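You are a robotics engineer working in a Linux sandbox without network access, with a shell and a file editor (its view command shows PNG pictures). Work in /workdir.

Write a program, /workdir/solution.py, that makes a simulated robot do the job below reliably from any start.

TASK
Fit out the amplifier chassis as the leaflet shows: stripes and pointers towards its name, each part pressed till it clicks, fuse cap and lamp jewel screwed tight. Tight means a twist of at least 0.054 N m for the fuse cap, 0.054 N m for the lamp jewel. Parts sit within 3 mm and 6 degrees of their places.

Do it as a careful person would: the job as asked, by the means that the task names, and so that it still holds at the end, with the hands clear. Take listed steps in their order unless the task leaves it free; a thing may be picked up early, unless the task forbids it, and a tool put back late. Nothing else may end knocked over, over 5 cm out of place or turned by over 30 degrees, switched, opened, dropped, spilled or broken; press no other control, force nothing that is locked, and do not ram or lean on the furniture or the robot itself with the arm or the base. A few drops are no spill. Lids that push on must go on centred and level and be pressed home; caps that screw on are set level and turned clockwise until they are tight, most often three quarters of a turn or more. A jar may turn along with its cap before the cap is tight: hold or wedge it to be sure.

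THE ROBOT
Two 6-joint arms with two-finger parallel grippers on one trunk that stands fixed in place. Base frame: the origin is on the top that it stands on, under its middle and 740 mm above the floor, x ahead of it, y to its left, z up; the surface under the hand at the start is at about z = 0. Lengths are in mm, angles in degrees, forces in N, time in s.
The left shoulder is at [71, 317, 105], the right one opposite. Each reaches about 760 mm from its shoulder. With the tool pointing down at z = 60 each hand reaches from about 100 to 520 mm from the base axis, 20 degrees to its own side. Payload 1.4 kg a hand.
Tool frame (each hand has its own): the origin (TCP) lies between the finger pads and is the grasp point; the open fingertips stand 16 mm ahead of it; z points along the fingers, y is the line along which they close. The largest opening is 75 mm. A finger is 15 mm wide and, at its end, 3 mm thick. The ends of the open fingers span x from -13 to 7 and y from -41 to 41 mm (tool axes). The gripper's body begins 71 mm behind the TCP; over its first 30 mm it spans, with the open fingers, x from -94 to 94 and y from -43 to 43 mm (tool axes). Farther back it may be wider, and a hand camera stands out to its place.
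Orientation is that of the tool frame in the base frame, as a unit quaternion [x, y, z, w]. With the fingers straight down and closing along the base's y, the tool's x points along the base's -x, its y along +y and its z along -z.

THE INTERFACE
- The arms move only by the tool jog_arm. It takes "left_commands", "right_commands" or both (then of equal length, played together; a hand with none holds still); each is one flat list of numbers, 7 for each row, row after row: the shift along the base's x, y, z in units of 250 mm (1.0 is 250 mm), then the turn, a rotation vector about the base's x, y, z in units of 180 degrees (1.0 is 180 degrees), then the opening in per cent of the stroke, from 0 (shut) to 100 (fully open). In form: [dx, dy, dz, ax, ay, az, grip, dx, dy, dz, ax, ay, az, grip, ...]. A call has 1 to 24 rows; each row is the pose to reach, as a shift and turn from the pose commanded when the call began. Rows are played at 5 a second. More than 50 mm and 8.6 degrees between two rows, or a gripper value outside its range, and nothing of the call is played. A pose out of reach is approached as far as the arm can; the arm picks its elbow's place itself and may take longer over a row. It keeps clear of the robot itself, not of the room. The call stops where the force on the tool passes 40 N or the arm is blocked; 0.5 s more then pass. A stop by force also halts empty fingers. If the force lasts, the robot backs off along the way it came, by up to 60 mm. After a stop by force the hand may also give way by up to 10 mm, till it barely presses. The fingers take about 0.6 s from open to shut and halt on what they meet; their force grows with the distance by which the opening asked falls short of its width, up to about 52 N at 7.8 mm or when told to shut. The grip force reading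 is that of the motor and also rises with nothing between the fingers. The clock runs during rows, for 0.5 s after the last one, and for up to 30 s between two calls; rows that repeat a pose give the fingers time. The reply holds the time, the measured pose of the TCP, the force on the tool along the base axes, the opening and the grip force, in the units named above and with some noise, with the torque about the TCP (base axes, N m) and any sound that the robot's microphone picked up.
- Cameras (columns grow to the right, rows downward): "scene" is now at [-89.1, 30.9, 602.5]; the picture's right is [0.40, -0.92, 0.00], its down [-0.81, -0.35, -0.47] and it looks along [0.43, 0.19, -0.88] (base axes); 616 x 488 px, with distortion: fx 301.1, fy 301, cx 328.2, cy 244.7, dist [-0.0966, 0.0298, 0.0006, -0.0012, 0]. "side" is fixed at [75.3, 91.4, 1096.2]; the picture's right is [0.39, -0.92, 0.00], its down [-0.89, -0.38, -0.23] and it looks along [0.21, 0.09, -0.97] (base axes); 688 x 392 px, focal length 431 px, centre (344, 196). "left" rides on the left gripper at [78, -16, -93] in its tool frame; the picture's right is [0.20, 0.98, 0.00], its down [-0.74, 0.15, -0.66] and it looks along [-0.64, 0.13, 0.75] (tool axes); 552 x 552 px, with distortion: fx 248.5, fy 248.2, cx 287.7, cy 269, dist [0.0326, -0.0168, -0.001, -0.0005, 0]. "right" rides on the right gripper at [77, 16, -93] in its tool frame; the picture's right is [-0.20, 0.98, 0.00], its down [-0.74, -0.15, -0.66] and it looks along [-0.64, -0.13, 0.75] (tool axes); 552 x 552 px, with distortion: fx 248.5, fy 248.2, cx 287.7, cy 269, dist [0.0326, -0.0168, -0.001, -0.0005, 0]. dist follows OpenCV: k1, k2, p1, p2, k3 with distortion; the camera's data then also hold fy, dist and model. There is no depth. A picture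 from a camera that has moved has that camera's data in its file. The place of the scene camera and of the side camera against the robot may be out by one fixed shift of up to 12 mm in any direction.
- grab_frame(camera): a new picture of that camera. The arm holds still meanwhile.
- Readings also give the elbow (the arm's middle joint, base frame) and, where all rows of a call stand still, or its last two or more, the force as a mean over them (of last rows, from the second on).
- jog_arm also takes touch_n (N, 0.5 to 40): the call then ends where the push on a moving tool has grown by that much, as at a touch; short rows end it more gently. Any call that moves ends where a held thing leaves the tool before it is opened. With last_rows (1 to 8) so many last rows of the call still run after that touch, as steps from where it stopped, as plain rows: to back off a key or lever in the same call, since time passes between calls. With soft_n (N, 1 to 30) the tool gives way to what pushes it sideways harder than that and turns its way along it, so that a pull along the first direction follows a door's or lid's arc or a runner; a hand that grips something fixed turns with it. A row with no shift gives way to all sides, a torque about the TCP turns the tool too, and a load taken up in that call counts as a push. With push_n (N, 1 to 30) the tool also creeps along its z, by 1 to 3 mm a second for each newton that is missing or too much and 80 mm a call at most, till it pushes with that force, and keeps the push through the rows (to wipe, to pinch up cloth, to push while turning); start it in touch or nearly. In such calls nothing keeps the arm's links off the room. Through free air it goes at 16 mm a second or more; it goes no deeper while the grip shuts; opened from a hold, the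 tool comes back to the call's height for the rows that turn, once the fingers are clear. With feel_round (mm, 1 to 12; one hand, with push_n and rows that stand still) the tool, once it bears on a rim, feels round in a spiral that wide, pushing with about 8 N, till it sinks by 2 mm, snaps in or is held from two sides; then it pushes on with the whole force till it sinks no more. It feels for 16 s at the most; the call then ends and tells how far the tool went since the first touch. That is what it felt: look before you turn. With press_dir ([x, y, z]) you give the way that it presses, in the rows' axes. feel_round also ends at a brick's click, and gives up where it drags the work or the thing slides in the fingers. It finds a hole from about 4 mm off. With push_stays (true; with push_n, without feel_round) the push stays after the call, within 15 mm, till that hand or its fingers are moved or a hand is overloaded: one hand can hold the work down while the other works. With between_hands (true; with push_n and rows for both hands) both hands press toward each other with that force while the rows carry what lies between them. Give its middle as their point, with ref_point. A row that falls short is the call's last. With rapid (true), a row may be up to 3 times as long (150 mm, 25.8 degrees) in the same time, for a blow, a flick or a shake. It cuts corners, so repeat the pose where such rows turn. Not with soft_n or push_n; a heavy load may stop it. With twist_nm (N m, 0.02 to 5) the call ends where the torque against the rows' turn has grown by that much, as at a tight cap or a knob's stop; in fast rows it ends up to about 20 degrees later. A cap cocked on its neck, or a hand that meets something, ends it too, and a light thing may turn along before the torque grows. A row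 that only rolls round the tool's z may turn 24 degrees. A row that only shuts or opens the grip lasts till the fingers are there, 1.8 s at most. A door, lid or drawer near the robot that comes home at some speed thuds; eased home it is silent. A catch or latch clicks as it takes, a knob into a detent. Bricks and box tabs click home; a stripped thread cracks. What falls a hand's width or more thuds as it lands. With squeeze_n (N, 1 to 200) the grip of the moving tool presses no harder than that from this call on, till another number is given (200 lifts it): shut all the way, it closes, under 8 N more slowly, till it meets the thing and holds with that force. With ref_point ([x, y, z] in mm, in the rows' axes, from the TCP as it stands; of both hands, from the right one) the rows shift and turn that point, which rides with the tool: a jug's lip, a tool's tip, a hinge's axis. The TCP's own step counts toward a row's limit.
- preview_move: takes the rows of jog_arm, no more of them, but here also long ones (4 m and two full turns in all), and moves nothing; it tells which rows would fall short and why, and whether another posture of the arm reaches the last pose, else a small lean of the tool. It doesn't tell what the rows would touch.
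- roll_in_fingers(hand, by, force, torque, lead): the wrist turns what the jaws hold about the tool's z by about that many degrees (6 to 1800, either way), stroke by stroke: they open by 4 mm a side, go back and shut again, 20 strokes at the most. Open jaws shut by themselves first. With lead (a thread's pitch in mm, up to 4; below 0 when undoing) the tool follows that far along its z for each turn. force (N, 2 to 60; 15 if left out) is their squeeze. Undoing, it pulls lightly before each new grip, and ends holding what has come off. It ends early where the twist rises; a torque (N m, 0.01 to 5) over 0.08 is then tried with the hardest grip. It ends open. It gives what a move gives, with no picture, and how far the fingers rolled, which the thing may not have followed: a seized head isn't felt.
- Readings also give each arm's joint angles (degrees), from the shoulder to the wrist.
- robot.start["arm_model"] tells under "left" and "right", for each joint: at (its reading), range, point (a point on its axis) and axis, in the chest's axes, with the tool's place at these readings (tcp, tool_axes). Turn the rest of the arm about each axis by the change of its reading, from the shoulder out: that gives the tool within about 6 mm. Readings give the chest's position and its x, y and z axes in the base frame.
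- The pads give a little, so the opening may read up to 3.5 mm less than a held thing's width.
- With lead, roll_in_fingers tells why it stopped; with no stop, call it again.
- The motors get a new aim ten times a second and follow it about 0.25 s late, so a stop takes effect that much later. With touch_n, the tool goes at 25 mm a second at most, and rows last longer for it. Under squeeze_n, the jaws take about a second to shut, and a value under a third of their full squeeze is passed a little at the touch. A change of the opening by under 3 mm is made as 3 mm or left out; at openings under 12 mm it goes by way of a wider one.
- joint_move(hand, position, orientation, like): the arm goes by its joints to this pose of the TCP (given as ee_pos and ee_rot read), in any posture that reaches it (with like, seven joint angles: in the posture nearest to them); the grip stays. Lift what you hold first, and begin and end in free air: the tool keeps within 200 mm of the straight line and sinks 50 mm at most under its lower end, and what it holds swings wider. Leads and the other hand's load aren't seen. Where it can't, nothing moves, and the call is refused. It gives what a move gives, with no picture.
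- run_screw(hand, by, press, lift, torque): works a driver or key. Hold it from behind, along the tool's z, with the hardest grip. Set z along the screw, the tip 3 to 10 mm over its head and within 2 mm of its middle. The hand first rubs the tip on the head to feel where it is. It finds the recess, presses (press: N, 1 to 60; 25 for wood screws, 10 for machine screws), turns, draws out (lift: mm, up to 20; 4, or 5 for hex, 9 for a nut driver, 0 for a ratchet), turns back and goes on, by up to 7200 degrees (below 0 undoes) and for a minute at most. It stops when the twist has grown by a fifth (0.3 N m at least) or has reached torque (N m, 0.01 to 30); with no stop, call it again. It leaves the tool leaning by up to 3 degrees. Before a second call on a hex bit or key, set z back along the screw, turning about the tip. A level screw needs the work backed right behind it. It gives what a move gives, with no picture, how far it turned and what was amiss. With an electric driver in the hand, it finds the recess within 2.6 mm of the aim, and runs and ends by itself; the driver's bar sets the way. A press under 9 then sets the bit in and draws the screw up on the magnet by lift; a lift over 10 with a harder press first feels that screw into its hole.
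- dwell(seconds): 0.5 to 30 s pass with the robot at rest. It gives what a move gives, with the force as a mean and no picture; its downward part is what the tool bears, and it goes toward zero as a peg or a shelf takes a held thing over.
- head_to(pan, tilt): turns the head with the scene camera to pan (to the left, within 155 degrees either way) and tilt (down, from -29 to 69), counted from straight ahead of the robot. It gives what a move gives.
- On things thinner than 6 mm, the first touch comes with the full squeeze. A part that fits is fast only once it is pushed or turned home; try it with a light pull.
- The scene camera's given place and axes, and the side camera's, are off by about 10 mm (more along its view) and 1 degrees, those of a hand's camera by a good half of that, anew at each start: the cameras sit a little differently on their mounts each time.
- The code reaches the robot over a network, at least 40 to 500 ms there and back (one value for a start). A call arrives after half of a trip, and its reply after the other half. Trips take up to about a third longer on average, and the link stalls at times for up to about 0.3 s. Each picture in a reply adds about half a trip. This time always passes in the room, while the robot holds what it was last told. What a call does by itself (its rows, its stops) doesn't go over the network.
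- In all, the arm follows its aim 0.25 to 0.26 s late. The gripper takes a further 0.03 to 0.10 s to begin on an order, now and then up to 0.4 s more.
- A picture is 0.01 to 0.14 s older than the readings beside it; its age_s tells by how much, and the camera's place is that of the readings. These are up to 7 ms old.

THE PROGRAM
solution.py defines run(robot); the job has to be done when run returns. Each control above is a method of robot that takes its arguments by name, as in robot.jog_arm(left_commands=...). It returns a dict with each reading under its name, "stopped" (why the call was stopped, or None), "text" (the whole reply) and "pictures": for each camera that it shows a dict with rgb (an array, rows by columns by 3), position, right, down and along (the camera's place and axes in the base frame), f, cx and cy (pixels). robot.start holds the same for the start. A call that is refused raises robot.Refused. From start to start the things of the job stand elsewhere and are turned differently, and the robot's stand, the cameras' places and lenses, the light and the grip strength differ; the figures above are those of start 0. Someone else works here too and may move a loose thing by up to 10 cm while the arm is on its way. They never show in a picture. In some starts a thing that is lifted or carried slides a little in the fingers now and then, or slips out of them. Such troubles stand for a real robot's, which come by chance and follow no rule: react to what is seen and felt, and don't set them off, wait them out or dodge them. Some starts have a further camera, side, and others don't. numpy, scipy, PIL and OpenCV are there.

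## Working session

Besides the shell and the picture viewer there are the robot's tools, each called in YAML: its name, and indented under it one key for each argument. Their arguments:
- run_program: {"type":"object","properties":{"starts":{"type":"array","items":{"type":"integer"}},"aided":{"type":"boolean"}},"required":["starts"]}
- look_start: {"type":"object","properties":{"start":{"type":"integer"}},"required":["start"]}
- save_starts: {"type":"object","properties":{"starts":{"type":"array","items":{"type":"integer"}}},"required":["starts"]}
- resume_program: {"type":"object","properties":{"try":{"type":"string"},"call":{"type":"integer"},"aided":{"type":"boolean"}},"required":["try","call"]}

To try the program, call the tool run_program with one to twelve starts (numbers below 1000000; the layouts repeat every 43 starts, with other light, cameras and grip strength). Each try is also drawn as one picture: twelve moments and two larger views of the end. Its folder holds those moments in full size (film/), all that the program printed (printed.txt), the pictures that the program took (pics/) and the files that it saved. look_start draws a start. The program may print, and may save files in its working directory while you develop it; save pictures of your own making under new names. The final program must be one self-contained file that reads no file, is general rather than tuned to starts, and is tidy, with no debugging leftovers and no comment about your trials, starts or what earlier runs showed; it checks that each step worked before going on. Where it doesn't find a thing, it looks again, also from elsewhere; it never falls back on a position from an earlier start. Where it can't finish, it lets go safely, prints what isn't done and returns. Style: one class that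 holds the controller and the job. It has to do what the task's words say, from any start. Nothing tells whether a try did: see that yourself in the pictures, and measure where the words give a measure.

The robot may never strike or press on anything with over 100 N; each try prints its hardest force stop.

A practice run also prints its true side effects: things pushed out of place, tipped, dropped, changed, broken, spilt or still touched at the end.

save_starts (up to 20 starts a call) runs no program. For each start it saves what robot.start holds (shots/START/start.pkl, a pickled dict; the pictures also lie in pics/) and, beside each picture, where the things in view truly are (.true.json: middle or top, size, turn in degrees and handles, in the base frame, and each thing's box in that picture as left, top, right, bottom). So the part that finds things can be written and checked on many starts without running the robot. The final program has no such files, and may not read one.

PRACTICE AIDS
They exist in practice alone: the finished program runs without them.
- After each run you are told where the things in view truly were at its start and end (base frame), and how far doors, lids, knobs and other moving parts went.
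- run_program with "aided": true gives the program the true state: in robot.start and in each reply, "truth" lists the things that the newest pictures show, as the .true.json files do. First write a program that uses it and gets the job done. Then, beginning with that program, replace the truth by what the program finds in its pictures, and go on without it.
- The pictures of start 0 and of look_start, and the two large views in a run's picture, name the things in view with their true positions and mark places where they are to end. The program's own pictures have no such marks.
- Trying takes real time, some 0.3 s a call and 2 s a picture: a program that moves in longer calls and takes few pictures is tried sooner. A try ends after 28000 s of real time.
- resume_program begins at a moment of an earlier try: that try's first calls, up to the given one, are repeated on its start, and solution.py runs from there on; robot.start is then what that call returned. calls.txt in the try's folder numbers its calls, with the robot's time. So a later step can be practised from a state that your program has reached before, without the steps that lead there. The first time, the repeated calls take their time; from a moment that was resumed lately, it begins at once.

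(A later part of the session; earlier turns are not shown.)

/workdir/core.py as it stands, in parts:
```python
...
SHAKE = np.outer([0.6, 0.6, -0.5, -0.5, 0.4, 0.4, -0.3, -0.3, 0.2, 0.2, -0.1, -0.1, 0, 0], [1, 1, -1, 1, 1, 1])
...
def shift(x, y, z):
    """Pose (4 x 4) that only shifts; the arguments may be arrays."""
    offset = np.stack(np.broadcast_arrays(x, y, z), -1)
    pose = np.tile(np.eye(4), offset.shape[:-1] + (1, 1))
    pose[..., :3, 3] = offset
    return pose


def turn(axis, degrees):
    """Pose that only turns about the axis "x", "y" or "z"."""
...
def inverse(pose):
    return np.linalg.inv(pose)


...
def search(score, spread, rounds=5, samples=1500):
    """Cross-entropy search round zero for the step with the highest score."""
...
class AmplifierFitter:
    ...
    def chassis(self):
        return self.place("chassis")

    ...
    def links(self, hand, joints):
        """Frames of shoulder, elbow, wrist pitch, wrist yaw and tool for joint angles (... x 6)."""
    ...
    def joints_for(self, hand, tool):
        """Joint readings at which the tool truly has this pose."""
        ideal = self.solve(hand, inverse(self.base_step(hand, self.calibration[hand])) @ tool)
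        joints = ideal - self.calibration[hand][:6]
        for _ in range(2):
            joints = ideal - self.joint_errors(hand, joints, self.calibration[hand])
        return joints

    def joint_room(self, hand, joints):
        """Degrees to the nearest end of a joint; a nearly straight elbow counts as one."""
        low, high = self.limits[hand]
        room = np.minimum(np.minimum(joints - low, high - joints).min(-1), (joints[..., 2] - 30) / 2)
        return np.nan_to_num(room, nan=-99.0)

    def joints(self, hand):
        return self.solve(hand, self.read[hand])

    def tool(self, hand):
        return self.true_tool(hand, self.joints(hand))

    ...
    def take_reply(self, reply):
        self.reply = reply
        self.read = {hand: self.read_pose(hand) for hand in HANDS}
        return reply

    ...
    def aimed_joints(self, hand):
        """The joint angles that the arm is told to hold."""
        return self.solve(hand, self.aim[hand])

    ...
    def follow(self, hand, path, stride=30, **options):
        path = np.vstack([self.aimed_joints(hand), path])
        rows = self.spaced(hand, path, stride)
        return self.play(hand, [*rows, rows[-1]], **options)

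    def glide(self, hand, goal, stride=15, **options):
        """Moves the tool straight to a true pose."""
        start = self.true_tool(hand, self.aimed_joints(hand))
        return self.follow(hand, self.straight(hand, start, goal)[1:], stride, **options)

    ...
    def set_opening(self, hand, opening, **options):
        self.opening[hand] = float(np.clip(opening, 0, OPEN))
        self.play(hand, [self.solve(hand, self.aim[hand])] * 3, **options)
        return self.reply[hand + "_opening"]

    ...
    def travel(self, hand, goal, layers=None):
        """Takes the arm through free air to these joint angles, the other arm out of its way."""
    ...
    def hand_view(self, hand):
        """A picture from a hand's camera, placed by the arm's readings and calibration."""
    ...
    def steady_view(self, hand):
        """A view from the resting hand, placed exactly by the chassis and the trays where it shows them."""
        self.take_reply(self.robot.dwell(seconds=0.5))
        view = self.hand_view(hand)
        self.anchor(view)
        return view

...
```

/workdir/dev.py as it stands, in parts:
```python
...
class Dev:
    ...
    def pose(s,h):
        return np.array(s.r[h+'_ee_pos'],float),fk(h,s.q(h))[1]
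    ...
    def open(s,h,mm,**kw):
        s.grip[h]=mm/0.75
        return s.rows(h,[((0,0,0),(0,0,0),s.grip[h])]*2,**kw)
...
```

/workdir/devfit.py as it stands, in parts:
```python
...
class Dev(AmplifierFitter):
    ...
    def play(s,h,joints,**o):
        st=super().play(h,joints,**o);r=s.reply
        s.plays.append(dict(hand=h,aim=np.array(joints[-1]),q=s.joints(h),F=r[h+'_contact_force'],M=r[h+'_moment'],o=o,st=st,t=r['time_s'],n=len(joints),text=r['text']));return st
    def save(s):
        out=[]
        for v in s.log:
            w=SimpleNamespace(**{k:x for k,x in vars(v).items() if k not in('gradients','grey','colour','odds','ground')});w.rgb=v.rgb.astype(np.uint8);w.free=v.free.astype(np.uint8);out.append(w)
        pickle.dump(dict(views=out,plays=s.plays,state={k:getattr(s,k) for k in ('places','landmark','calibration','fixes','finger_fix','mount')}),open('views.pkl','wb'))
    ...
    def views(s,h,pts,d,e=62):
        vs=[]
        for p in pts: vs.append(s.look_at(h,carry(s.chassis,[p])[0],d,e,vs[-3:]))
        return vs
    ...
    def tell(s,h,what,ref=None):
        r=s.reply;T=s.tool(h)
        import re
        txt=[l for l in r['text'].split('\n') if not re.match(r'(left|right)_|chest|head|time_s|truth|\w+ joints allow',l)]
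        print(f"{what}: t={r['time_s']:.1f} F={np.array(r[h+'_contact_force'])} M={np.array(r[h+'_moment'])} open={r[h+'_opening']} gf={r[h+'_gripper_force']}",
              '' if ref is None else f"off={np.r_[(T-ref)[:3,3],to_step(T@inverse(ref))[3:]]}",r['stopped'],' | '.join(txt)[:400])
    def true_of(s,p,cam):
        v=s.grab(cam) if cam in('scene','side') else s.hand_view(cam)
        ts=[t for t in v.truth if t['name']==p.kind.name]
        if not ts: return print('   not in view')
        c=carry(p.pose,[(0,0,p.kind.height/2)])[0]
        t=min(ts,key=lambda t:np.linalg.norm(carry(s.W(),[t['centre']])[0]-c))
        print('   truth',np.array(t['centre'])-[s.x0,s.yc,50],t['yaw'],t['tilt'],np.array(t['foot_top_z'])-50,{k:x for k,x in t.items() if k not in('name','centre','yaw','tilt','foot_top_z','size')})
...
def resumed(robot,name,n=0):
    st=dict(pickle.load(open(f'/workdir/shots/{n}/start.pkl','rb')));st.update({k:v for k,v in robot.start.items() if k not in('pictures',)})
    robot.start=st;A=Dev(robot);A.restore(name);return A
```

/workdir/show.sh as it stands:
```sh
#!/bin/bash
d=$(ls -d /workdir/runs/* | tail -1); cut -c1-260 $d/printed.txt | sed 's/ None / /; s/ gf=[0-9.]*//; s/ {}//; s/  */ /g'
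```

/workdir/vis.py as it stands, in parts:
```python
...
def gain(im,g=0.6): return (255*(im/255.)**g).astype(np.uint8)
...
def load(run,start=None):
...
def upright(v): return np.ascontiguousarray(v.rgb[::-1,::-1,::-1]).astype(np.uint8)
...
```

View /workdir/v/a.png

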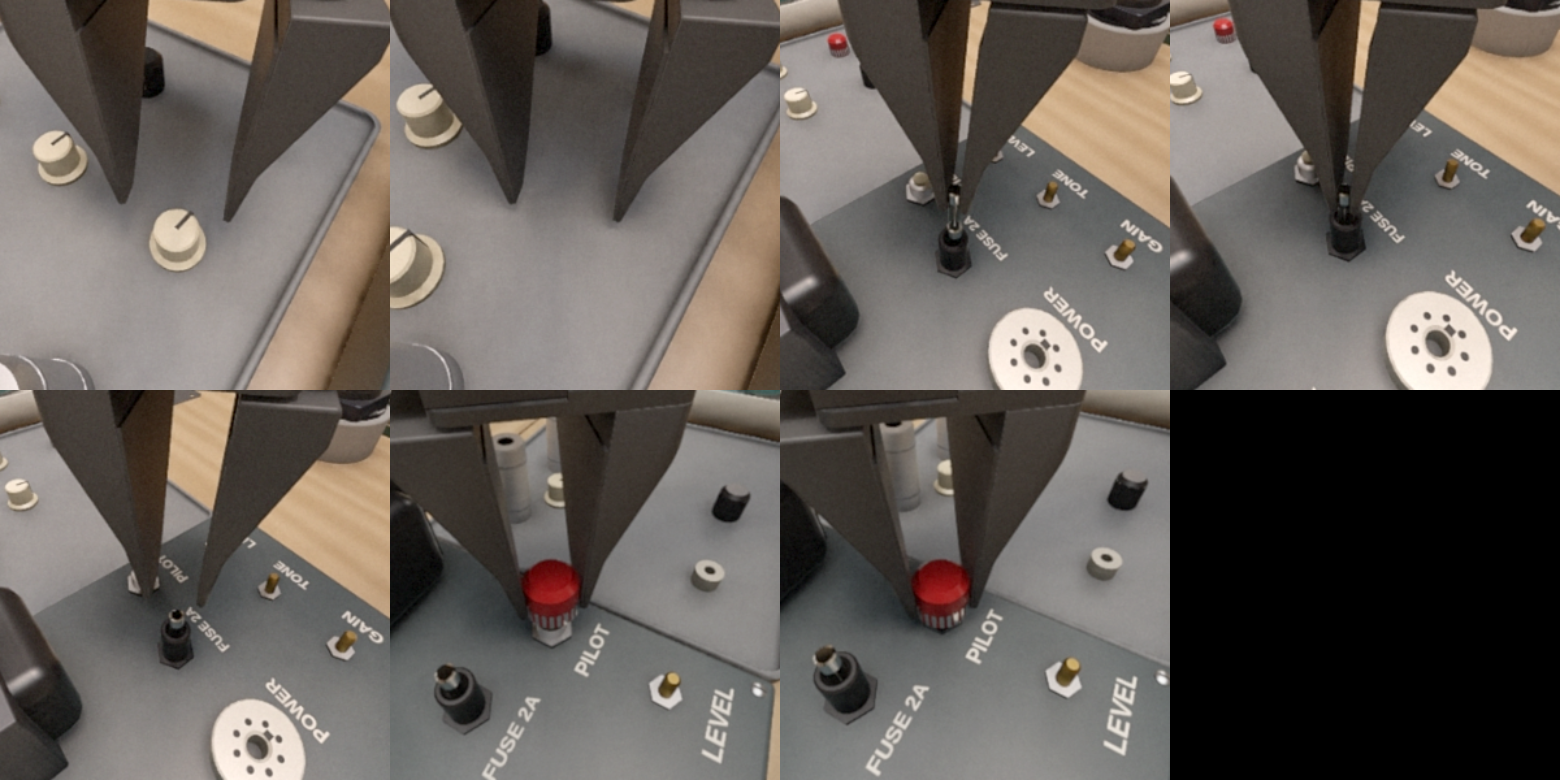

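```bash
cd /workdir; cat > solution.py <<'E'
import sys; sys.path.insert(0,'/workdir')
from devfit import *
def run(robot):
    A=resumed(robot,'s0_jewel');h='right';p=A.held[h]=A.parts[12];T=p.pose@inverse(p.in_hand)
    try:
        for i in range(5):
            A.take_reply(robot.roll_in_fingers(hand=h,by=120,force=10,torque=0.07,lead=1.5));A.tell(h,'roll',T);A.true_of(p,h)
        A.take_reply(robot.roll_in_fingers(hand=h,by=720,force=10,torque=0.07,lead=1.5));A.tell(h,'roll',T);A.true_of(p,h)
    except Exception: traceback.print_exc(file=sys.stdout)
    A.save()
E
```

```text
(no output)
```

resume_program:
  try: "016_start0"
  call: 120
  aided: true

```text
start 0: the program ran to its end; ended at 296 s after 12 calls; force stops 0; side effects: va chassis is still touched; va jewel is still touched; picture: runs/017_start0/film.png
truly, at the start (base frame, mm): filter capacitor middle [340.0, 590.0, 44.0], turned -87.0 degrees; filter capacitor middle [340.0, 430.0, 44.0], turned -80.0 degrees; rectifier valve middle [417.0, 590.0, 56.0], turned -83.0 degrees; power valve middle [417.0, 510.0, 51.0], turned -97.0 degrees; power valve middle [417.0, 430.0, 51.0], turned -95.0 degrees; preamp valve middle [263.0, 590.0, 38.0], turned -81.0 degrees; preamp valve middle [263.0, 510.0, 38.0], turned -102.0 degrees; preamp valve middle [263.0, 430.0, 38.0], turned -82.0 degrees; valve shield middle [417.0, -30.0, 37.0], turned -83.0 degrees; valve shield middle [417.0, -110.0, 37.0], turned -91.0 degrees; valve shield middle [417.0, -190.0, 37.0], turned -95.0 degrees; control knob middle [340.0, -30.0, 15.0], turned -95.0 degrees; control knob middle [340.0, -110.0, 15.0], turned -96.0 degrees; control knob middle [340.0, -190.0, 15.0], turned -91.0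 degrees; fuse cap middle [263.0, -110.0, 18.0], turned -90.0 degrees; lamp jewel middle [263.0, -190.0, 15.0], turned -90.0 degrees
truly, at the end (base frame, mm): glass fuse middle [336.0, 117.0, 66.0], turned -91.0 degrees; filter capacitor middle [340.0, 590.0, 44.0], turned -87.0 degrees; filter capacitor middle [340.0, 430.0, 44.0], turned -80.0 degrees; rectifier valve middle [417.0, 590.0, 56.0], turned -83.0 degrees; power valve middle [417.0, 510.0, 51.0], turned -97.0 degrees; power valve middle [417.0, 430.0, 51.0], turned -95.0 degrees; preamp valve middle [263.0, 510.0, 38.0], turned -102.0 degrees; preamp valve middle [263.0, 430.0, 38.0], turned -82.0 degrees; valve shield middle [417.0, -30.0, 37.0], turned -83.0 degrees; valve shield middle [417.0, -110.0, 37.0], turned -91.0 degrees; valve shield middle [417.0, -190.0, 37.0], turned -95.0 degrees; control knob middle [394.0, -64.0, 15.0], turned -95.0 degrees; control knob middle [340.0, -110.0, 15.0], turned -96.0 degrees; control knob middle [340.0, -190.0, 15.0], turned -91.0 degrees; fuse cap middle [263.0, -110.0, 18.0], turned -90.0 degrees; lamp jewel middle [324.0, 72.0, 64.0], turned -86.0 degrees
roll: t=251.3 F=[1.8 2.  1.9] M=[-0.03 -0.05  0.  ] open=21.4 gf=12.4 off=[  2.76  -2.42  -4.5   -2.17   0.45 -15.2 ] the arm has no room for the strokes fingers rolled: 2.0 | strokes: 2 | stopped: the arm has no room for the strokes
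   truth [ -16. -128.   14.] -88.0 0 [ 4. 24.] {}
roll: t=273.6 F=[ 2.2  1.2 -0.1] M=[ 0.1  -0.14 -0.01] open=18.8 gf=9.1 off=[  5.59  -9.92  -7.63  -2.29   1.16 -16.11] the arm has no room for the strokes fingers rolled: 2.0 | strokes: 2 | stopped: the arm has no room for the strokes
   truth [ -16. -128.   14.] -99.0 0 [ 4. 24.] {}
roll: t=289.2 F=[0.8 0.6 1.4] M=[-0.04  0.01  0.05] open=0.0 gf=0.1 off=[  6.8  -15.23  -8.46  -3.13   1.48 -16.62] the grip shut on nothing fingers rolled: 0.0 | strokes: 0 | stopped: the grip shut on nothing
   truth [ -16. -128.   14.] -86.0 0 [ 4. 24.] {}
roll: t=291.4 F=[1.1 0.2 1.2] M=[0.   0.01 0.03] open=0.0 gf=0.0 off=[  6.8  -15.23  -8.46  -3.13   1.48 -16.62] the jaws are shut, and hold nothing fingers rolled: 0.0 | strokes: 0 | stopped: the jaws are shut, and hold nothing
   truth [ -16. -128.   14.] -86.0 0 [ 4. 24.] {}
roll: t=293.7 F=[0. 1. 1.] M=[-0.02  0.03 -0.01] open=0.0 gf=0.0 off=[  6.8  -15.23  -8.46  -3.13   1.48 -16.62] the jaws are shut, and hold nothing fingers rolled: 0.0 | strokes: 0 | stopped: the jaws are shut, and hold nothing
   truth [ -16. -128.   14.] -86.0 0 [ 4. 24.] {}
roll: t=296.0 F=[0.  0.  0.9] M=[0.02 0.01 0.03] open=0.0 gf=0.0 off=[  6.8  -15.23  -8.46  -3.13   1.48 -16.62] the jaws are shut, and hold nothing fingers rolled: 0.0 | strokes: 0 | stopped: the jaws are shut, and hold nothing
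   truth [ -16. -128.   14.] -86.0 0 [ 4. 24.] {}
```

```bash
cd /workdir; cat > solution.py <<'E'
import sys; sys.path.insert(0,'/workdir')
from devfit import *
def run(robot):
    A=resumed(robot,'s0_jewel');h='right';p=A.held[h]=A.parts[12];G=inverse(p.in_hand)
    J=lambda a,z:A.joints_for(h,p.pose@shift(0,0,z)@turn('z',a)@G)
    print([(a,A.joint_room(h,J(a,0)).round()) for a in range(-20,140,10)])
    T=p.pose@G
    def seen():
        t=[t for t in A.hand_view(h).truth if t['name']=='lamp jewel'][0];return t['yaw'],t['foot_top_z'],t['tilt']
    try:
        z=-1.5
        for i,sq in enumerate([15]*12+[30,30,60,60]):
            A.set_opening(h,29);A.play(h,[J(a,z) for a in np.linspace(0,60,10)]+[J(60,z)]*2)
            A.set_opening(h,0,squeeze_n=sq);out=[]
            for a0 in (60,30):
                A.play(h,[J(a,z-3) for a in np.linspace(a0,a0-30,7)[1:]]+[J(a0-30,z-3)]);r=A.reply
                out.append(f"lag {(A.joints(h)-A.aimed_joints(h))[5]:.2f} Mz {r[h+'_moment'][2]} Fz {r[h+'_contact_force'][2]} z {(A.tool(h)-T)[2,3]:.1f}"+(' HEARD '+r['text'].split('heard')[1][:12] if 'heard' in r['text'] else '')+(' REACH' if 'reach' in r['text'] else ''))
            print(sq,r[h+'_gripper_force'],r[h+'_opening'],out,seen())
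    except Exception: traceback.print_exc(file=sys.stdout)
    A.save()
E
```

```text
(no output)
```

resume_program:
  try: "016_start0"
  call: 120
  aided: true

```text
start 0: the program ran to its end; ended at 245 s after 6 calls; force stops 0; side effects: va jewel is still touched; picture: runs/018_start0/film.png
truly, at the start (base frame, mm): filter capacitor middle [340.0, 590.0, 44.0], turned -87.0 degrees; filter capacitor middle [340.0, 430.0, 44.0], turned -80.0 degrees; rectifier valve middle [417.0, 590.0, 56.0], turned -83.0 degrees; power valve middle [417.0, 510.0, 51.0], turned -97.0 degrees; power valve middle [417.0, 430.0, 51.0], turned -95.0 degrees; preamp valve middle [263.0, 590.0, 38.0], turned -81.0 degrees; preamp valve middle [263.0, 510.0, 38.0], turned -102.0 degrees; preamp valve middle [263.0, 430.0, 38.0], turned -82.0 degrees; valve shield middle [417.0, -30.0, 37.0], turned -83.0 degrees; valve shield middle [417.0, -110.0, 37.0], turned -91.0 degrees; valve shield middle [417.0, -190.0, 37.0], turned -95.0 degrees; control knob middle [340.0, -30.0, 15.0], turned -95.0 degrees; control knob middle [340.0, -110.0, 15.0], turned -96.0 degrees; control knob middle [340.0, -190.0, 15.0], turned -91.0 degrees; fuse cap middle [263.0, -110.0, 18.0], turned -90.0 degrees; lamp jewel middle [263.0, -190.0, 15.0], turned -90.0 degrees
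truly, at the end (base frame, mm): glass fuse middle [336.0, 117.0, 66.0], turned -91.0 degrees; filter capacitor middle [340.0, 590.0, 44.0], turned -87.0 degrees; filter capacitor middle [340.0, 430.0, 44.0], turned -80.0 degrees; rectifier valve middle [417.0, 590.0, 56.0], turned -83.0 degrees; power valve middle [417.0, 510.0, 51.0], turned -97.0 degrees; power valve middle [417.0, 430.0, 51.0], turned -95.0 degrees; preamp valve middle [263.0, 590.0, 38.0], turned -81.0 degrees; preamp valve middle [263.0, 510.0, 38.0], turned -102.0 degrees; preamp valve middle [263.0, 430.0, 38.0], turned -82.0 degrees; valve shield middle [417.0, -30.0, 37.0], turned -83.0 degrees; valve shield middle [417.0, -110.0, 37.0], turned -91.0 degrees; valve shield middle [417.0, -190.0, 37.0], turned -95.0 degrees; control knob middle [394.0, -64.0, 15.0], turned -95.0 degrees; control knob middle [340.0, -110.0, 15.0], turned -96.0 degrees; control knob middle [340.0, -190.0, 15.0], turned -91.0 degrees; fuse cap middle [263.0, -110.0, 18.0], turned -90.0 degrees
[(-20, np.float64(-5.0)), (-10, np.float64(6.0)), (0, np.float64(14.0)), (10, np.float64(13.0)), (20, np.float64(11.0)), (30, np.float64(9.0)), (40, np.float64(7.0)), (50, np.float64(5.0)), (60, np.float64(3.0)), (70, np.float64(0.0)), (80, np.float64(-2.0)), (90, np.float64(-5.0)), (100, np.float64(-8.0)), (110, np.float64(-8.0)), (120, np.float64(-5.0)), (130, np.float64(-2.0))]
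Traceback (most recent call last):
  File "solution.py", line 18, in run
    print(sq,r[h+'_gripper_force'],r[h+'_opening'],out,seen())
                                                       ~~~~^^
  File "solution.py", line 9, in seen
    t=[t for t in A.hand_view(h).truth if t['name']=='lamp jewel'][0];return t['yaw'],t['foot_top_z'],t['tilt']
      ~~~~~~~~~~~~~~~~~~~~~~~~~~~~~~~~~~~~~~~~~~~~~~~~~~~~~~~~~~~~^^^
IndexError: list index out of range
```

```bash
cd /workdir; python3 - <<'E'
s=open('solution.py').read()
s=s.replace("t=[t for t in A.hand_view(h).truth if t['name']=='lamp jewel'][0];return t['yaw'],t['foot_top_z'],t['tilt']","return [(t['yaw'],t['foot_top_z'],t['tilt']) for t in A.hand_view(h).truth if t['name']=='lamp jewel']")
s=s.replace("print(sq,r[h+'_gripper_force'],r[h+'_opening'],out,seen())","A.set_opening(h,29);print(sq,r[h+'_gripper_force'],r[h+'_opening'],out,seen())")
open('solution.py','w').write(s)
E
```

```text
(no output)
```

resume_program:
  try: "016_start0"
  call: 120
  aided: true

```text
start 0: the program ran to its end; ended at 430 s after 112 calls; force stops 1, the hardest at 40 N; side effects: none; picture: runs/019_start0/film.png
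truly, at the start (base frame, mm): filter capacitor middle [340.0, 590.0, 44.0], turned -87.0 degrees; filter capacitor middle [340.0, 430.0, 44.0], turned -80.0 degrees; rectifier valve middle [417.0, 590.0, 56.0], turned -83.0 degrees; power valve middle [417.0, 510.0, 51.0], turned -97.0 degrees; power valve middle [417.0, 430.0, 51.0], turned -95.0 degrees; preamp valve middle [263.0, 590.0, 38.0], turned -81.0 degrees; preamp valve middle [263.0, 510.0, 38.0], turned -102.0 degrees; preamp valve middle [263.0, 430.0, 38.0], turned -82.0 degrees; valve shield middle [417.0, -30.0, 37.0], turned -83.0 degrees; valve shield middle [417.0, -110.0, 37.0], turned -91.0 degrees; valve shield middle [417.0, -190.0, 37.0], turned -95.0 degrees; control knob middle [340.0, -30.0, 15.0], turned -95.0 degrees; control knob middle [340.0, -110.0, 15.0], turned -96.0 degrees; control knob middle [340.0, -190.0, 15.0], turned -91.0 degrees; fuse cap middle [263.0, -110.0, 18.0], turned -90.0 degrees; lamp jewel middle [263.0, -190.0, 15.0], turned -90.0 degrees
truly, at the end (base frame, mm): glass fuse middle [336.0, 117.0, 66.0], turned -90.0 degrees; filter capacitor middle [340.0, 590.0, 44.0], turned -87.0 degrees; filter capacitor middle [340.0, 430.0, 44.0], turned -80.0 degrees; rectifier valve middle [417.0, 590.0, 56.0], turned -83.0 degrees; power valve middle [417.0, 510.0, 51.0], turned -97.0 degrees; power valve middle [417.0, 430.0, 51.0], turned -95.0 degrees; preamp valve middle [263.0, 590.0, 38.0], turned -81.0 degrees; preamp valve middle [263.0, 510.0, 38.0], turned -102.0 degrees; preamp valve middle [263.0, 430.0, 38.0], turned -82.0 degrees; valve shield middle [417.0, -30.0, 37.0], turned -83.0 degrees; valve shield middle [417.0, -110.0, 37.0], turned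 -91.0 degrees; valve shield middle [417.0, -190.0, 37.0], turned -95.0 degrees; control knob middle [394.0, -64.0, 15.0], turned -95.0 degrees; control knob middle [340.0, -110.0, 15.0], turned -96.0 degrees; control knob middle [340.0, -190.0, 15.0], turned -91.0 degrees; fuse cap middle [263.0, -110.0, 18.0], turned -90.0 degrees
[(-20, np.float64(-5.0)), (-10, np.float64(6.0)), (0, np.float64(14.0)), (10, np.float64(13.0)), (20, np.float64(11.0)), (30, np.float64(9.0)), (40, np.float64(7.0)), (50, np.float64(5.0)), (60, np.float64(3.0)), (70, np.float64(0.0)), (80, np.float64(-2.0)), (90, np.float64(-5.0)), (100, np.float64(-8.0)), (110, np.float64(-8.0)), (120, np.float64(-5.0)), (130, np.float64(-2.0))]
15 13.0 20.8 ['lag -0.42 Mz 0.04 Fz 0.4 z -2.4', 'lag -0.19 Mz 0.03 Fz -0.1 z -2.7'] []
15 13.8 18.8 ['lag -0.47 Mz 0.05 Fz 1.1 z -2.1', 'lag -0.76 Mz 0.05 Fz 1.0 z -2.3'] []
15 12.8 21.1 ['lag -0.58 Mz 0.02 Fz 1.1 z -1.6', 'lag -0.74 Mz 0.03 Fz 2.4 z -2.0'] []
15 40.2 0.0 ['lag 0.10 Mz 0.06 Fz 4.4 z -0.6', 'lag 0.10 Mz 0.01 Fz 1.5 z -1.3'] []
15 14.3 20.8 ['lag -0.37 Mz 0.01 Fz 2.1 z -3.8', 'lag -0.44 Mz 0.01 Fz 1.2 z -4.2'] []
15 8.5 0.0 ['lag -3.45 Mz 0.41 Fz 2.4 z -2.4', 'lag 0.00 Mz -0.03 Fz -0.5 z -3.6'] []
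15 0.0 0.0 ['lag -0.35 Mz 0.06 Fz 0.7 z -1.9', 'lag -0.07 Mz 0.0 Fz 0.3 z -2.3'] []
15 11.9 21.1 ['lag -0.79 Mz 0.03 Fz 1.9 z -2.9', 'lag -0.88 Mz 0.06 Fz 1.6 z -3.2'] []
15 12.3 21.4 ['lag -0.74 Mz 0.03 Fz 0.6 z -2.2', 'lag -0.37 Mz 0.0 Fz 2.4 z -2.0'] []
15 13.7 21.4 ['lag -0.84 Mz 0.0 Fz 0.9 z -3.0', 'lag -0.74 Mz -0.01 Fz 2.0 z -3.1'] []
15 13.3 21.1 ['lag -0.68 Mz 0.03 Fz 2.1 z -3.6', 'lag -0.73 Mz -0.01 Fz 2.5 z -4.0'] []
15 13.5 21.1 ['lag -0.41 Mz 0.03 Fz 1.9 z -1.7', 'lag -0.70 Mz 0.02 Fz 2.8 z -2.0'] []
30 30.8 21.4 ['lag -0.56 Mz 0.01 Fz 2.5 z -1.7', 'lag -0.45 Mz 0.0 Fz 1.3 z -2.3'] []
30 30.2 20.8 ['lag -1.06 Mz -0.01 Fz 3.4 z -1.6', 'lag -0.62 Mz 0.0 Fz 2.2 z -2.4'] []
60 52.0 20.5 ['lag -0.27 Mz 0.01 Fz 3.0 z -2.4', 'lag -0.11 Mz 0.04 Fz 4.9 z -2.3'] []
60 51.4 21.1 ['lag -0.89 Mz 0.02 Fz 1.5 z -3.0', 'lag -0.05 Mz 0.02 Fz 3.7 z -2.7'] []
```

```bash
cd /workdir; ./show.sh | head -8 | tail -7
```

```text
15 13.0 20.8 ['lag -0.42 Mz 0.04 Fz 0.4 z -2.4', 'lag -0.19 Mz 0.03 Fz -0.1 z -2.7'] []
15 13.8 18.8 ['lag -0.47 Mz 0.05 Fz 1.1 z -2.1', 'lag -0.76 Mz 0.05 Fz 1.0 z -2.3'] []
15 12.8 21.1 ['lag -0.58 Mz 0.02 Fz 1.1 z -1.6', 'lag -0.74 Mz 0.03 Fz 2.4 z -2.0'] []
15 40.2 0.0 ['lag 0.10 Mz 0.06 Fz 4.4 z -0.6', 'lag 0.10 Mz 0.01 Fz 1.5 z -1.3'] []
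15 14.3 20.8 ['lag -0.37 Mz 0.01 Fz 2.1 z -3.8', 'lag -0.44 Mz 0.01 Fz 1.2 z -4.2'] []
15 8.5 0.0 ['lag -3.45 Mz 0.41 Fz 2.4 z -2.4', 'lag 0.00 Mz -0.03 Fz -0.5 z -3.6'] []
15 0.0 0.0 ['lag -0.35 Mz 0.06 Fz 0.7 z -1.9', 'lag -0.07 Mz 0.0 Fz 0.3 z -2.3'] []
```

```bash
cd /workdir; python3 - <<'E'
from vis import *
A,V=load(19);D=pickle.load(open('runs/019_start0/views.pkl','rb'))
import re
for i,p in enumerate(D['plays'][:42]):
    print(i,p['n'],p['q']-p['aim'],(A.links('right',p['q'])[-1]-A.links('right',p['aim'])[-1])[:3,3],re.search(r'right_opening: (\S+)',p['text'])[1],re.search(r'right_gripper_force: (\S+)',p['text'])[1],p['st'])
ims=[cv2.resize(gain(upright(v)[200:400,180:380],0.75),None,fx=1.2,fy=1.2) for v in V]
cv2.imwrite('v/a.png',np.vstack([np.hstack(ims[:8]),np.hstack(ims[8:16])]))
E
```

```text
0 3 [ 0.02  0.05 -0.66  0.17 -0.6   0.06] [-0.13  2.77  3.19] 28.7 0.1 None
1 12 [-0.03 -0.77  1.1  -1.76  0.11  0.37] [2.99 3.2  1.03] 28.7 0.2 None
2 3 [-0.22 -0.6   0.86 -1.98  0.82 -0.13] [6.99 2.   0.23] 20.8 12.7 None
3 7 [-0.21 -0.15 -0.45 -0.2   1.27 -0.42] [ 5.79 -1.57  2.14] 20.8 12.7 None
4 7 [-0.28  0.23 -0.97  1.09  1.09 -0.19] [ 3.73 -3.88  1.48] 20.8 13.0 None
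5 3 [-0.03  0.13  0.14  0.09  0.49 -0.14] [ 0.53 -1.88 -2.12] 29.0 0.1 None
6 3 [-0.02  0.15  0.11  0.11  0.49 -0.13] [ 0.53 -1.78 -2.12] 29.0 0.1 None
7 12 [-0.24 -0.1  -0.13 -1.5   0.11  0.15] [6.09 4.1  0.93] 29.0 0.1 None
8 3 [-0.29 -0.36  0.28 -1.95  1.12 -0.3 ] [9.19 2.3  0.53] 19.5 9.3 None
9 7 [-0.46 -0.21 -0.47 -0.42  1.47 -0.47] [ 8.59 -2.37  2.54] 19.1 14.1 None
10 7 [-0.56 -0.12 -0.52  0.71  1.49 -0.76] [ 6.03 -6.18  1.88] 18.8 13.8 None
11 3 [-0.4  -0.14 -0.28  0.48  0.69 -0.71] [ 3.23 -3.98  1.58] 29.0 0.1 None
12 3 [-0.39 -0.16 -0.23  0.44  0.69 -0.7 ] [ 3.13 -3.98  1.48] 29.0 0.0 None
13 12 [-0.12 -0.33  0.21 -1.41  0.02  0.37] [4.19 3.9  1.43] 29.0 0.1 None
14 3 [-0.16 -0.52  0.58 -1.79  0.82 -0.67] [6.69 1.9  0.73] 21.1 12.5 None
15 7 [-0.38 -0.12 -0.67 -0.12  0.97 -0.58] [ 6.49 -1.57  3.04] 21.1 12.0 None
16 7 [-0.33 -0.09 -0.61  0.56  1.19 -0.74] [ 4.53 -3.88  2.38] 21.1 12.8 None
17 3 [-0.3  -0.1  -0.23  0.39  0.39 -0.31] [ 2.23 -2.68  1.38] 29.0 0.1 None
18 3 [-0.3  -0.1  -0.23  0.39  0.39 -0.31] [ 2.23 -2.68  1.38] 29.0 0.1 None
19 12 [-0.16 -0.4   0.03 -1.46  0.11  0.23] [5.19 4.1  2.63] 29.0 0.0 None
20 3 [-0.57  0.07 -0.94 -2.16  1.92  0.13] [15.79  3.5   1.83] 0.0 39.9 None
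21 7 [-0.29 -0.04 -1.16 -2.61  1.27  0.1 ] [14.69  8.03  5.04] 0.0 39.9 None
22 7 [-0.49 -0.03 -0.72 -2.39  1.3   0.1 ] [14.63  5.12  4.08] 0.0 40.2 None
23 3 [-0.37 -0.02 -0.85 -3.37  1.29  7.43] [21.43 12.22  6.08] 20.8 0.0 None
24 3 [-0.4  -0.02 -0.84 -3.38  1.19  7.39] [21.43 12.22  6.08] 20.8 0.0 None
25 12 [-0.1  -0.18 -0.   -1.45  0.12  0.19] [4.79 4.3  1.03] 29.0 0.5 None
26 3 [-0.16 -0.3   0.83 -1.66  0.62 -0.27] [ 5.29  1.4  -1.87] 20.8 14.8 None
27 7 [-0.06  0.26 -0.84  0.07  1.27 -0.37] [ 4.89 -0.77  0.64] 20.8 14.0 None
28 7 [-0.23  0.14 -0.45  0.37  0.99 -0.44] [ 3.63 -2.88  0.08] 20.8 14.3 None
29 3 [-0.13  0.02 -0.22  0.26  0.69 -0.24] [ 2.13 -2.08  0.18] 29.0 0.0 None
30 3 [-0.12  0.04 -0.25  0.27  0.69 -0.23] [ 2.13 -1.98  0.18] 29.0 0.2 None
31 12 [-0.13  0.06 -0.68 -1.81  0.61  0.06] [8.39 6.   1.63] 29.0 0.0 None
32 3 [-0.4   0.   -0.33 -2.21  1.82  0.1 ] [13.29  3.1  -0.17] 13.2 12.0 None
33 7 [-0.05 -0.1  -0.96 -1.24  3.77 -3.45] [13.59 -2.77  2.14] 12.9 9.4 None
34 7 [-1.03  1.5  -3.22  1.59  3.49 -7.44] [ 14.03 -10.58   0.18] 0.0 8.5 stopped in row 5 (right hand): the held thing left the tool; the commanded pose is now the measured one
35 3 [-0.02  0.02  0.03 -0.16 -0.11 -0.02] [ 0.2  0.5 -0.2] 29.0 0.0 None
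36 3 [-0.01  0.    0.07 -0.17 -0.11 -0.01] [ 0.1  0.5 -0.2] 29.0 0.0 None
37 12 [-0.22  0.98 -2.41 -1.5   0.41 -0.33] [10.99  8.6   1.73] 29.0 0.4 None
38 3 [-0.31  0.66 -1.82 -1.97  2.42 -0.02] [16.29  5.1   0.63] 13.9 0.1 stopped in row 1 (right hand): the force on the tool passed its limit at 40 N (the readings are from after the stop); the commanded pose is now the measured one
39 7 [-0.24 -0.83  0.56 -4.34  0.88 -0.35] [14.09  9.53  4.04] 0.0 0.0 None
40 7 [-0.56 -0.59  0.61 -3.95  0.49 -0.07] [14.03  7.12  3.48] 0.0 0.0 None
41 3 [-0.34 -0.79  0.8  -5.25  0.7   6.36] [20.03 14.02  5.58] 20.1 0.1 None
```

View /workdir/v/a.png

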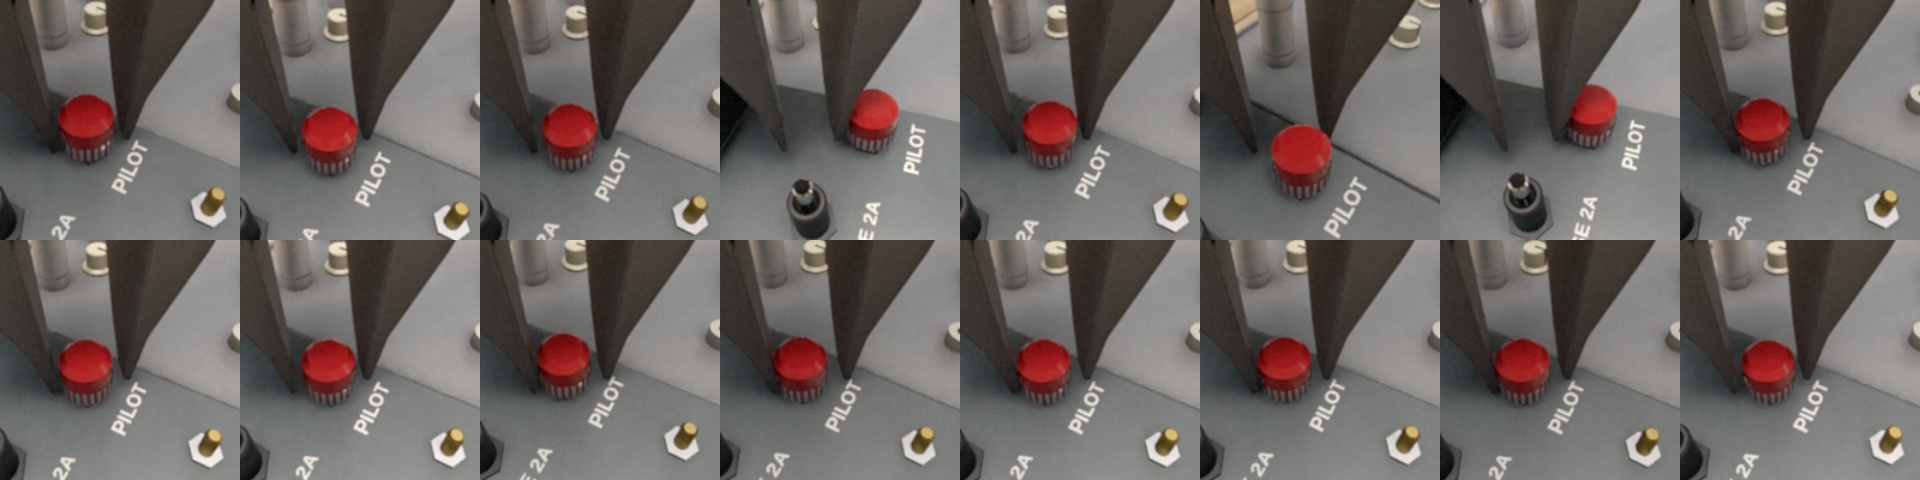

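```bash
cd /workdir; cat > solution.py <<'E'
import sys; sys.path.insert(0,'/workdir')
from devfit import *
def run(robot):
    A=resumed(robot,'s0_jewel');h='right';p=A.parts[12];T=p.pose@inverse(p.in_hand)
    try:
        A.play(h,[A.joints_for(h,T)]*3);A.set_opening(h,32);A.held[h]=None;A.glide(h,shift(0,0,30)@T)
        h='left';P=A.chassis@shift(-16,-128,4)
        tool=lambda a,z:P@shift(0,0,z+18)@turn('z',a)@turn('y',180)@shift(1.5,0,0)
        J=lambda a,z:A.joints_for(h,tool(a,z))
        print([(a,int(A.joint_room(h,J(a,0)))) for a in range(-180,180,20)])
        a1,a0=10,-80
        A.travel(h,J(a1,35));A.set_opening(h,32);A.steady_view(h);A.glide(h,tool(a1,0))
        for i,sq in enumerate([15]*16+[30,30,60,60]):
            A.follow(h,[J(a,0) for a in np.linspace(a0,a1,7)[1:]] if i else [J(a1,0)]);m0=(A.tool(h)-tool(a1,0))[:3,3]
            A.play(h,J(a1,0)+SHAKE);m=(A.tool(h)-tool(a1,0))[:3,3]
            v=A.hand_view(h);tr=[(t['yaw'],t['foot_top_z'],t['tilt']) for t in v.truth if t['name']=='lamp jewel']
            A.set_opening(h,0,squeeze_n=sq);out=[]
            for b in (a1,a1-45):
                A.follow(h,[J(a,-6) for a in np.linspace(b,b-45,5)[1:]]);r=A.reply
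                out.append(f"lag {(A.joints(h)-A.aimed_joints(h))[5]:.2f} Mz {r[h+'_moment'][2]} Fz {r[h+'_contact_force'][2]} z {(A.tool(h)-tool(0,0))[2,3]:.1f}"+(' HEARD '+r['text'].split('heard')[1][:12] if 'heard' in r['text'] else '')+(' REACH' if 'reach' in r['text'] else ''))
            A.play(h,[J(a0,0)]*2);A.set_opening(h,32);print(r[h+'_gripper_force'],r[h+'_opening'],m0.round(1),m.round(1),*out,tr)
    except Exception: traceback.print_exc(file=sys.stdout)
    A.save()
E
```

```text
(no output)
```

resume_program:
  try: "016_start0"
  call: 120
  aided: true

```text
start 0: the program ran to its end; ended at 593 s after 171 calls; force stops 0; side effects: none; picture: runs/020_start0/film.png
truly, at the start (base frame, mm): filter capacitor middle [340.0, 590.0, 44.0], turned -87.0 degrees; filter capacitor middle [340.0, 430.0, 44.0], turned -80.0 degrees; rectifier valve middle [417.0, 590.0, 56.0], turned -83.0 degrees; power valve middle [417.0, 510.0, 51.0], turned -97.0 degrees; power valve middle [417.0, 430.0, 51.0], turned -95.0 degrees; preamp valve middle [263.0, 590.0, 38.0], turned -81.0 degrees; preamp valve middle [263.0, 510.0, 38.0], turned -102.0 degrees; preamp valve middle [263.0, 430.0, 38.0], turned -82.0 degrees; valve shield middle [417.0, -30.0, 37.0], turned -83.0 degrees; valve shield middle [417.0, -110.0, 37.0], turned -91.0 degrees; valve shield middle [417.0, -190.0, 37.0], turned -95.0 degrees; control knob middle [340.0, -30.0, 15.0], turned -95.0 degrees; control knob middle [340.0, -110.0, 15.0], turned -96.0 degrees; control knob middle [340.0, -190.0, 15.0], turned -91.0 degrees; fuse cap middle [263.0, -110.0, 18.0], turned -90.0 degrees; lamp jewel middle [263.0, -190.0, 15.0], turned -90.0 degrees
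truly, at the end (base frame, mm): filter capacitor middle [340.0, 590.0, 44.0], turned -87.0 degrees; filter capacitor middle [340.0, 430.0, 44.0], turned -80.0 degrees; rectifier valve middle [417.0, 590.0, 56.0], turned -83.0 degrees; power valve middle [417.0, 510.0, 51.0], turned -97.0 degrees; power valve middle [417.0, 430.0, 51.0], turned -95.0 degrees; preamp valve middle [263.0, 590.0, 38.0], turned -81.0 degrees; preamp valve middle [263.0, 510.0, 38.0], turned -102.0 degrees; preamp valve middle [263.0, 430.0, 38.0], turned -82.0 degrees; valve shield middle [417.0, -30.0, 37.0], turned -83.0 degrees; valve shield middle [417.0, -110.0, 37.0], turned -91.0 degrees; valve shield middle [417.0, -190.0, 37.0], turned -95.0 degrees; control knob middle [394.0, -64.0, 15.0], turned -95.0 degrees; control knob middle [340.0, -110.0, 15.0], turned -96.0 degrees; control knob middle [340.0, -190.0, 15.0], turned -91.0 degrees; fuse cap middle [263.0, -110.0, 18.0], turned -90.0 degrees; lamp jewel middle [324.0, 72.0, 61.0], turned -90.0 degrees
[(-180, -13), (-160, 7), (-140, 25), (-120, 24), (-100, 23), (-80, 22), (-60, 22), (-40, 21), (-20, 22), (0, 22), (20, 23), (40, 24), (60, 22), (80, 1), (100, -20), (120, -42), (140, -58), (160, -36)]
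14.2 21.4 [-0.9 -0.6  2.1] [ 0.1  0.6 -0.7] lag 0.38 Mz 0.02 Fz 2.4 z -1.5 lag 0.37 Mz 0.05 Fz 2.2 z -1.7 []
10.3 21.4 [-0.2 -1.6 -0.6] [ 0.9 -0.   0.5] lag 0.46 Mz 0.04 Fz 3.5 z -0.6 lag 0.40 Mz 0.03 Fz 3.0 z -0.8 []
9.6 21.4 [-0.9 -1.5 -1.1] [-0.5  0.1 -0.4] lag 0.63 Mz 0.04 Fz 2.8 z -0.9 lag 0.51 Mz 0.01 Fz 3.5 z -0.9 []
14.1 21.4 [-0.8 -0.9 -1.5] [ 0.2  0.2 -0.6] lag 0.28 Mz -0.01 Fz 3.8 z -0.9 lag 0.30 Mz 0.0 Fz 1.8 z -1.3 []
14.7 21.1 [-1.4 -0.4 -1. ] [ 0.1  0.5 -0.7] lag 0.29 Mz 0.01 Fz 1.1 z -1.3 lag 0.09 Mz 0.01 Fz 1.3 z -1.4 []
8.8 21.8 [-2.1  0.2 -1.3] [-0.3  0.7 -1.3] lag 0.33 Mz 0.03 Fz 2.0 z -1.8 lag 0.52 Mz 0.0 Fz 2.8 z -1.6 []
14.5 21.1 [ 0.1 -0.4 -2.6] [-0.7  0.2 -1. ] lag 0.39 Mz 0.0 Fz -0.3 z -1.3 lag 0.63 Mz 0.02 Fz 3.8 z -1.5 []
9.1 21.8 [-0.6 -1.5 -2.3] [-0.4 -0.3 -1.5] lag 0.51 Mz 0.03 Fz 2.9 z -2.2 lag 0.90 Mz 0.04 Fz 2.8 z -2.2 []
13.4 21.1 [-0.3 -0.7 -2.5] [-1.   0.8 -2. ] lag 0.74 Mz 0.12 Fz 2.1 z -2.2 lag 1.44 Mz 0.17 Fz 2.6 z -2.1 []
11.8 21.1 [-0.6 -0.8 -2.7] [ 0.3  0.6 -1.4] lag 0.72 Mz 0.05 Fz 3.1 z -2.2 lag 1.53 Mz 0.16 Fz 4.4 z -2.1 []
13.4 21.1 [-1.   0.2 -2.2] [-0.3  0.1 -1.5] lag 0.75 Mz 0.05 Fz 2.7 z -1.7 lag 1.37 Mz 0.16 Fz 2.8 z -2.5 []
12.4 21.1 [ 0.  -1.9 -2.7] [-0.1 -0.1 -1.4] lag 0.74 Mz 0.05 Fz 1.7 z -2.3 lag 1.50 Mz 0.19 Fz 3.3 z -2.3 []
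12.9 21.1 [-0.4  0.1 -2.7] [-0.9  0.1 -1.6] lag 0.59 Mz 0.04 Fz 1.9 z -2.0 lag 1.24 Mz 0.16 Fz 3.3 z -2.4 []
11.9 21.1 [-1.1 -0.9 -3. ] [-0.5 -0.4 -1.3] lag 0.83 Mz 0.1 Fz 0.7 z -2.4 lag 1.71 Mz 0.2 Fz 3.6 z -2.2 []
12.0 21.1 [-0.5 -1.  -1.9] [-0.  -0.1 -2.1] lag 0.85 Mz 0.04 Fz -0.1 z -2.8 lag 1.16 Mz 0.16 Fz 2.1 z -3.1 []
12.1 21.1 [-0.8 -0.3 -3.9] [-0.3  0.2 -2.5] lag 1.12 Mz 0.04 Fz 2.7 z -2.6 lag 1.56 Mz 0.21 Fz 3.7 z -2.3 []
28.8 20.8 [-1.6 -0.1 -3.3] [ 0.1  0.5 -2.1] lag 1.57 Mz 0.15 Fz 3.3 z -2.6 lag 2.69 Mz 0.45 Fz 4.5 z -2.2 []
28.2 20.8 [-1.  -0.2 -3.2] [-0.4  0.1 -3. ] lag 0.85 Mz 0.12 Fz 2.3 z -3.9 lag 2.87 Mz 0.39 Fz 2.8 z -4.1 []
52.4 20.5 [-0.5 -0.2 -2.9] [ 0.2  0.9 -2.2] lag 1.40 Mz 0.12 Fz 2.5 z -2.2 lag 3.08 Mz 0.48 Fz 3.8 z -2.4 []
52.3 20.5 [-1.2 -1.2 -2.8] [-0.1 -0.1 -2.6] lag 1.38 Mz 0.16 Fz 2.0 z -3.6 lag 3.48 Mz 0.51 Fz 4.1 z -4.0 []
```

```bash
cd /workdir; ./show.sh | head -6; python3 - <<'E'
from vis import *
A,V=load(20)
ims=[cv2.resize(gain(upright(v)[260:380,215:335],0.75),None,fx=2,fy=2) for v in V[1:]]
cv2.imwrite('v/a.png',np.vstack([np.hstack(ims[:7]),np.hstack(ims[7:14])]))
E
```

```text
[(-180, -13), (-160, 7), (-140, 25), (-120, 24), (-100, 23), (-80, 22), (-60, 22), (-40, 21), (-20, 22), (0, 22), (20, 23), (40, 24), (60, 22), (80, 1), (100, -20), (120, -42), (140, -58), (160, -36)]
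14.2 21.4 [-0.9 -0.6 2.1] [ 0.1 0.6 -0.7] lag 0.38 Mz 0.02 Fz 2.4 z -1.5 lag 0.37 Mz 0.05 Fz 2.2 z -1.7 []
10.3 21.4 [-0.2 -1.6 -0.6] [ 0.9 -0. 0.5] lag 0.46 Mz 0.04 Fz 3.5 z -0.6 lag 0.40 Mz 0.03 Fz 3.0 z -0.8 []
9.6 21.4 [-0.9 -1.5 -1.1] [-0.5 0.1 -0.4] lag 0.63 Mz 0.04 Fz 2.8 z -0.9 lag 0.51 Mz 0.01 Fz 3.5 z -0.9 []
14.1 21.4 [-0.8 -0.9 -1.5] [ 0.2 0.2 -0.6] lag 0.28 Mz -0.01 Fz 3.8 z -0.9 lag 0.30 Mz 0.0 Fz 1.8 z -1.3 []
14.7 21.1 [-1.4 -0.4 -1. ] [ 0.1 0.5 -0.7] lag 0.29 Mz 0.01 Fz 1.1 z -1.3 lag 0.09 Mz 0.01 Fz 1.3 z -1.4 []
```

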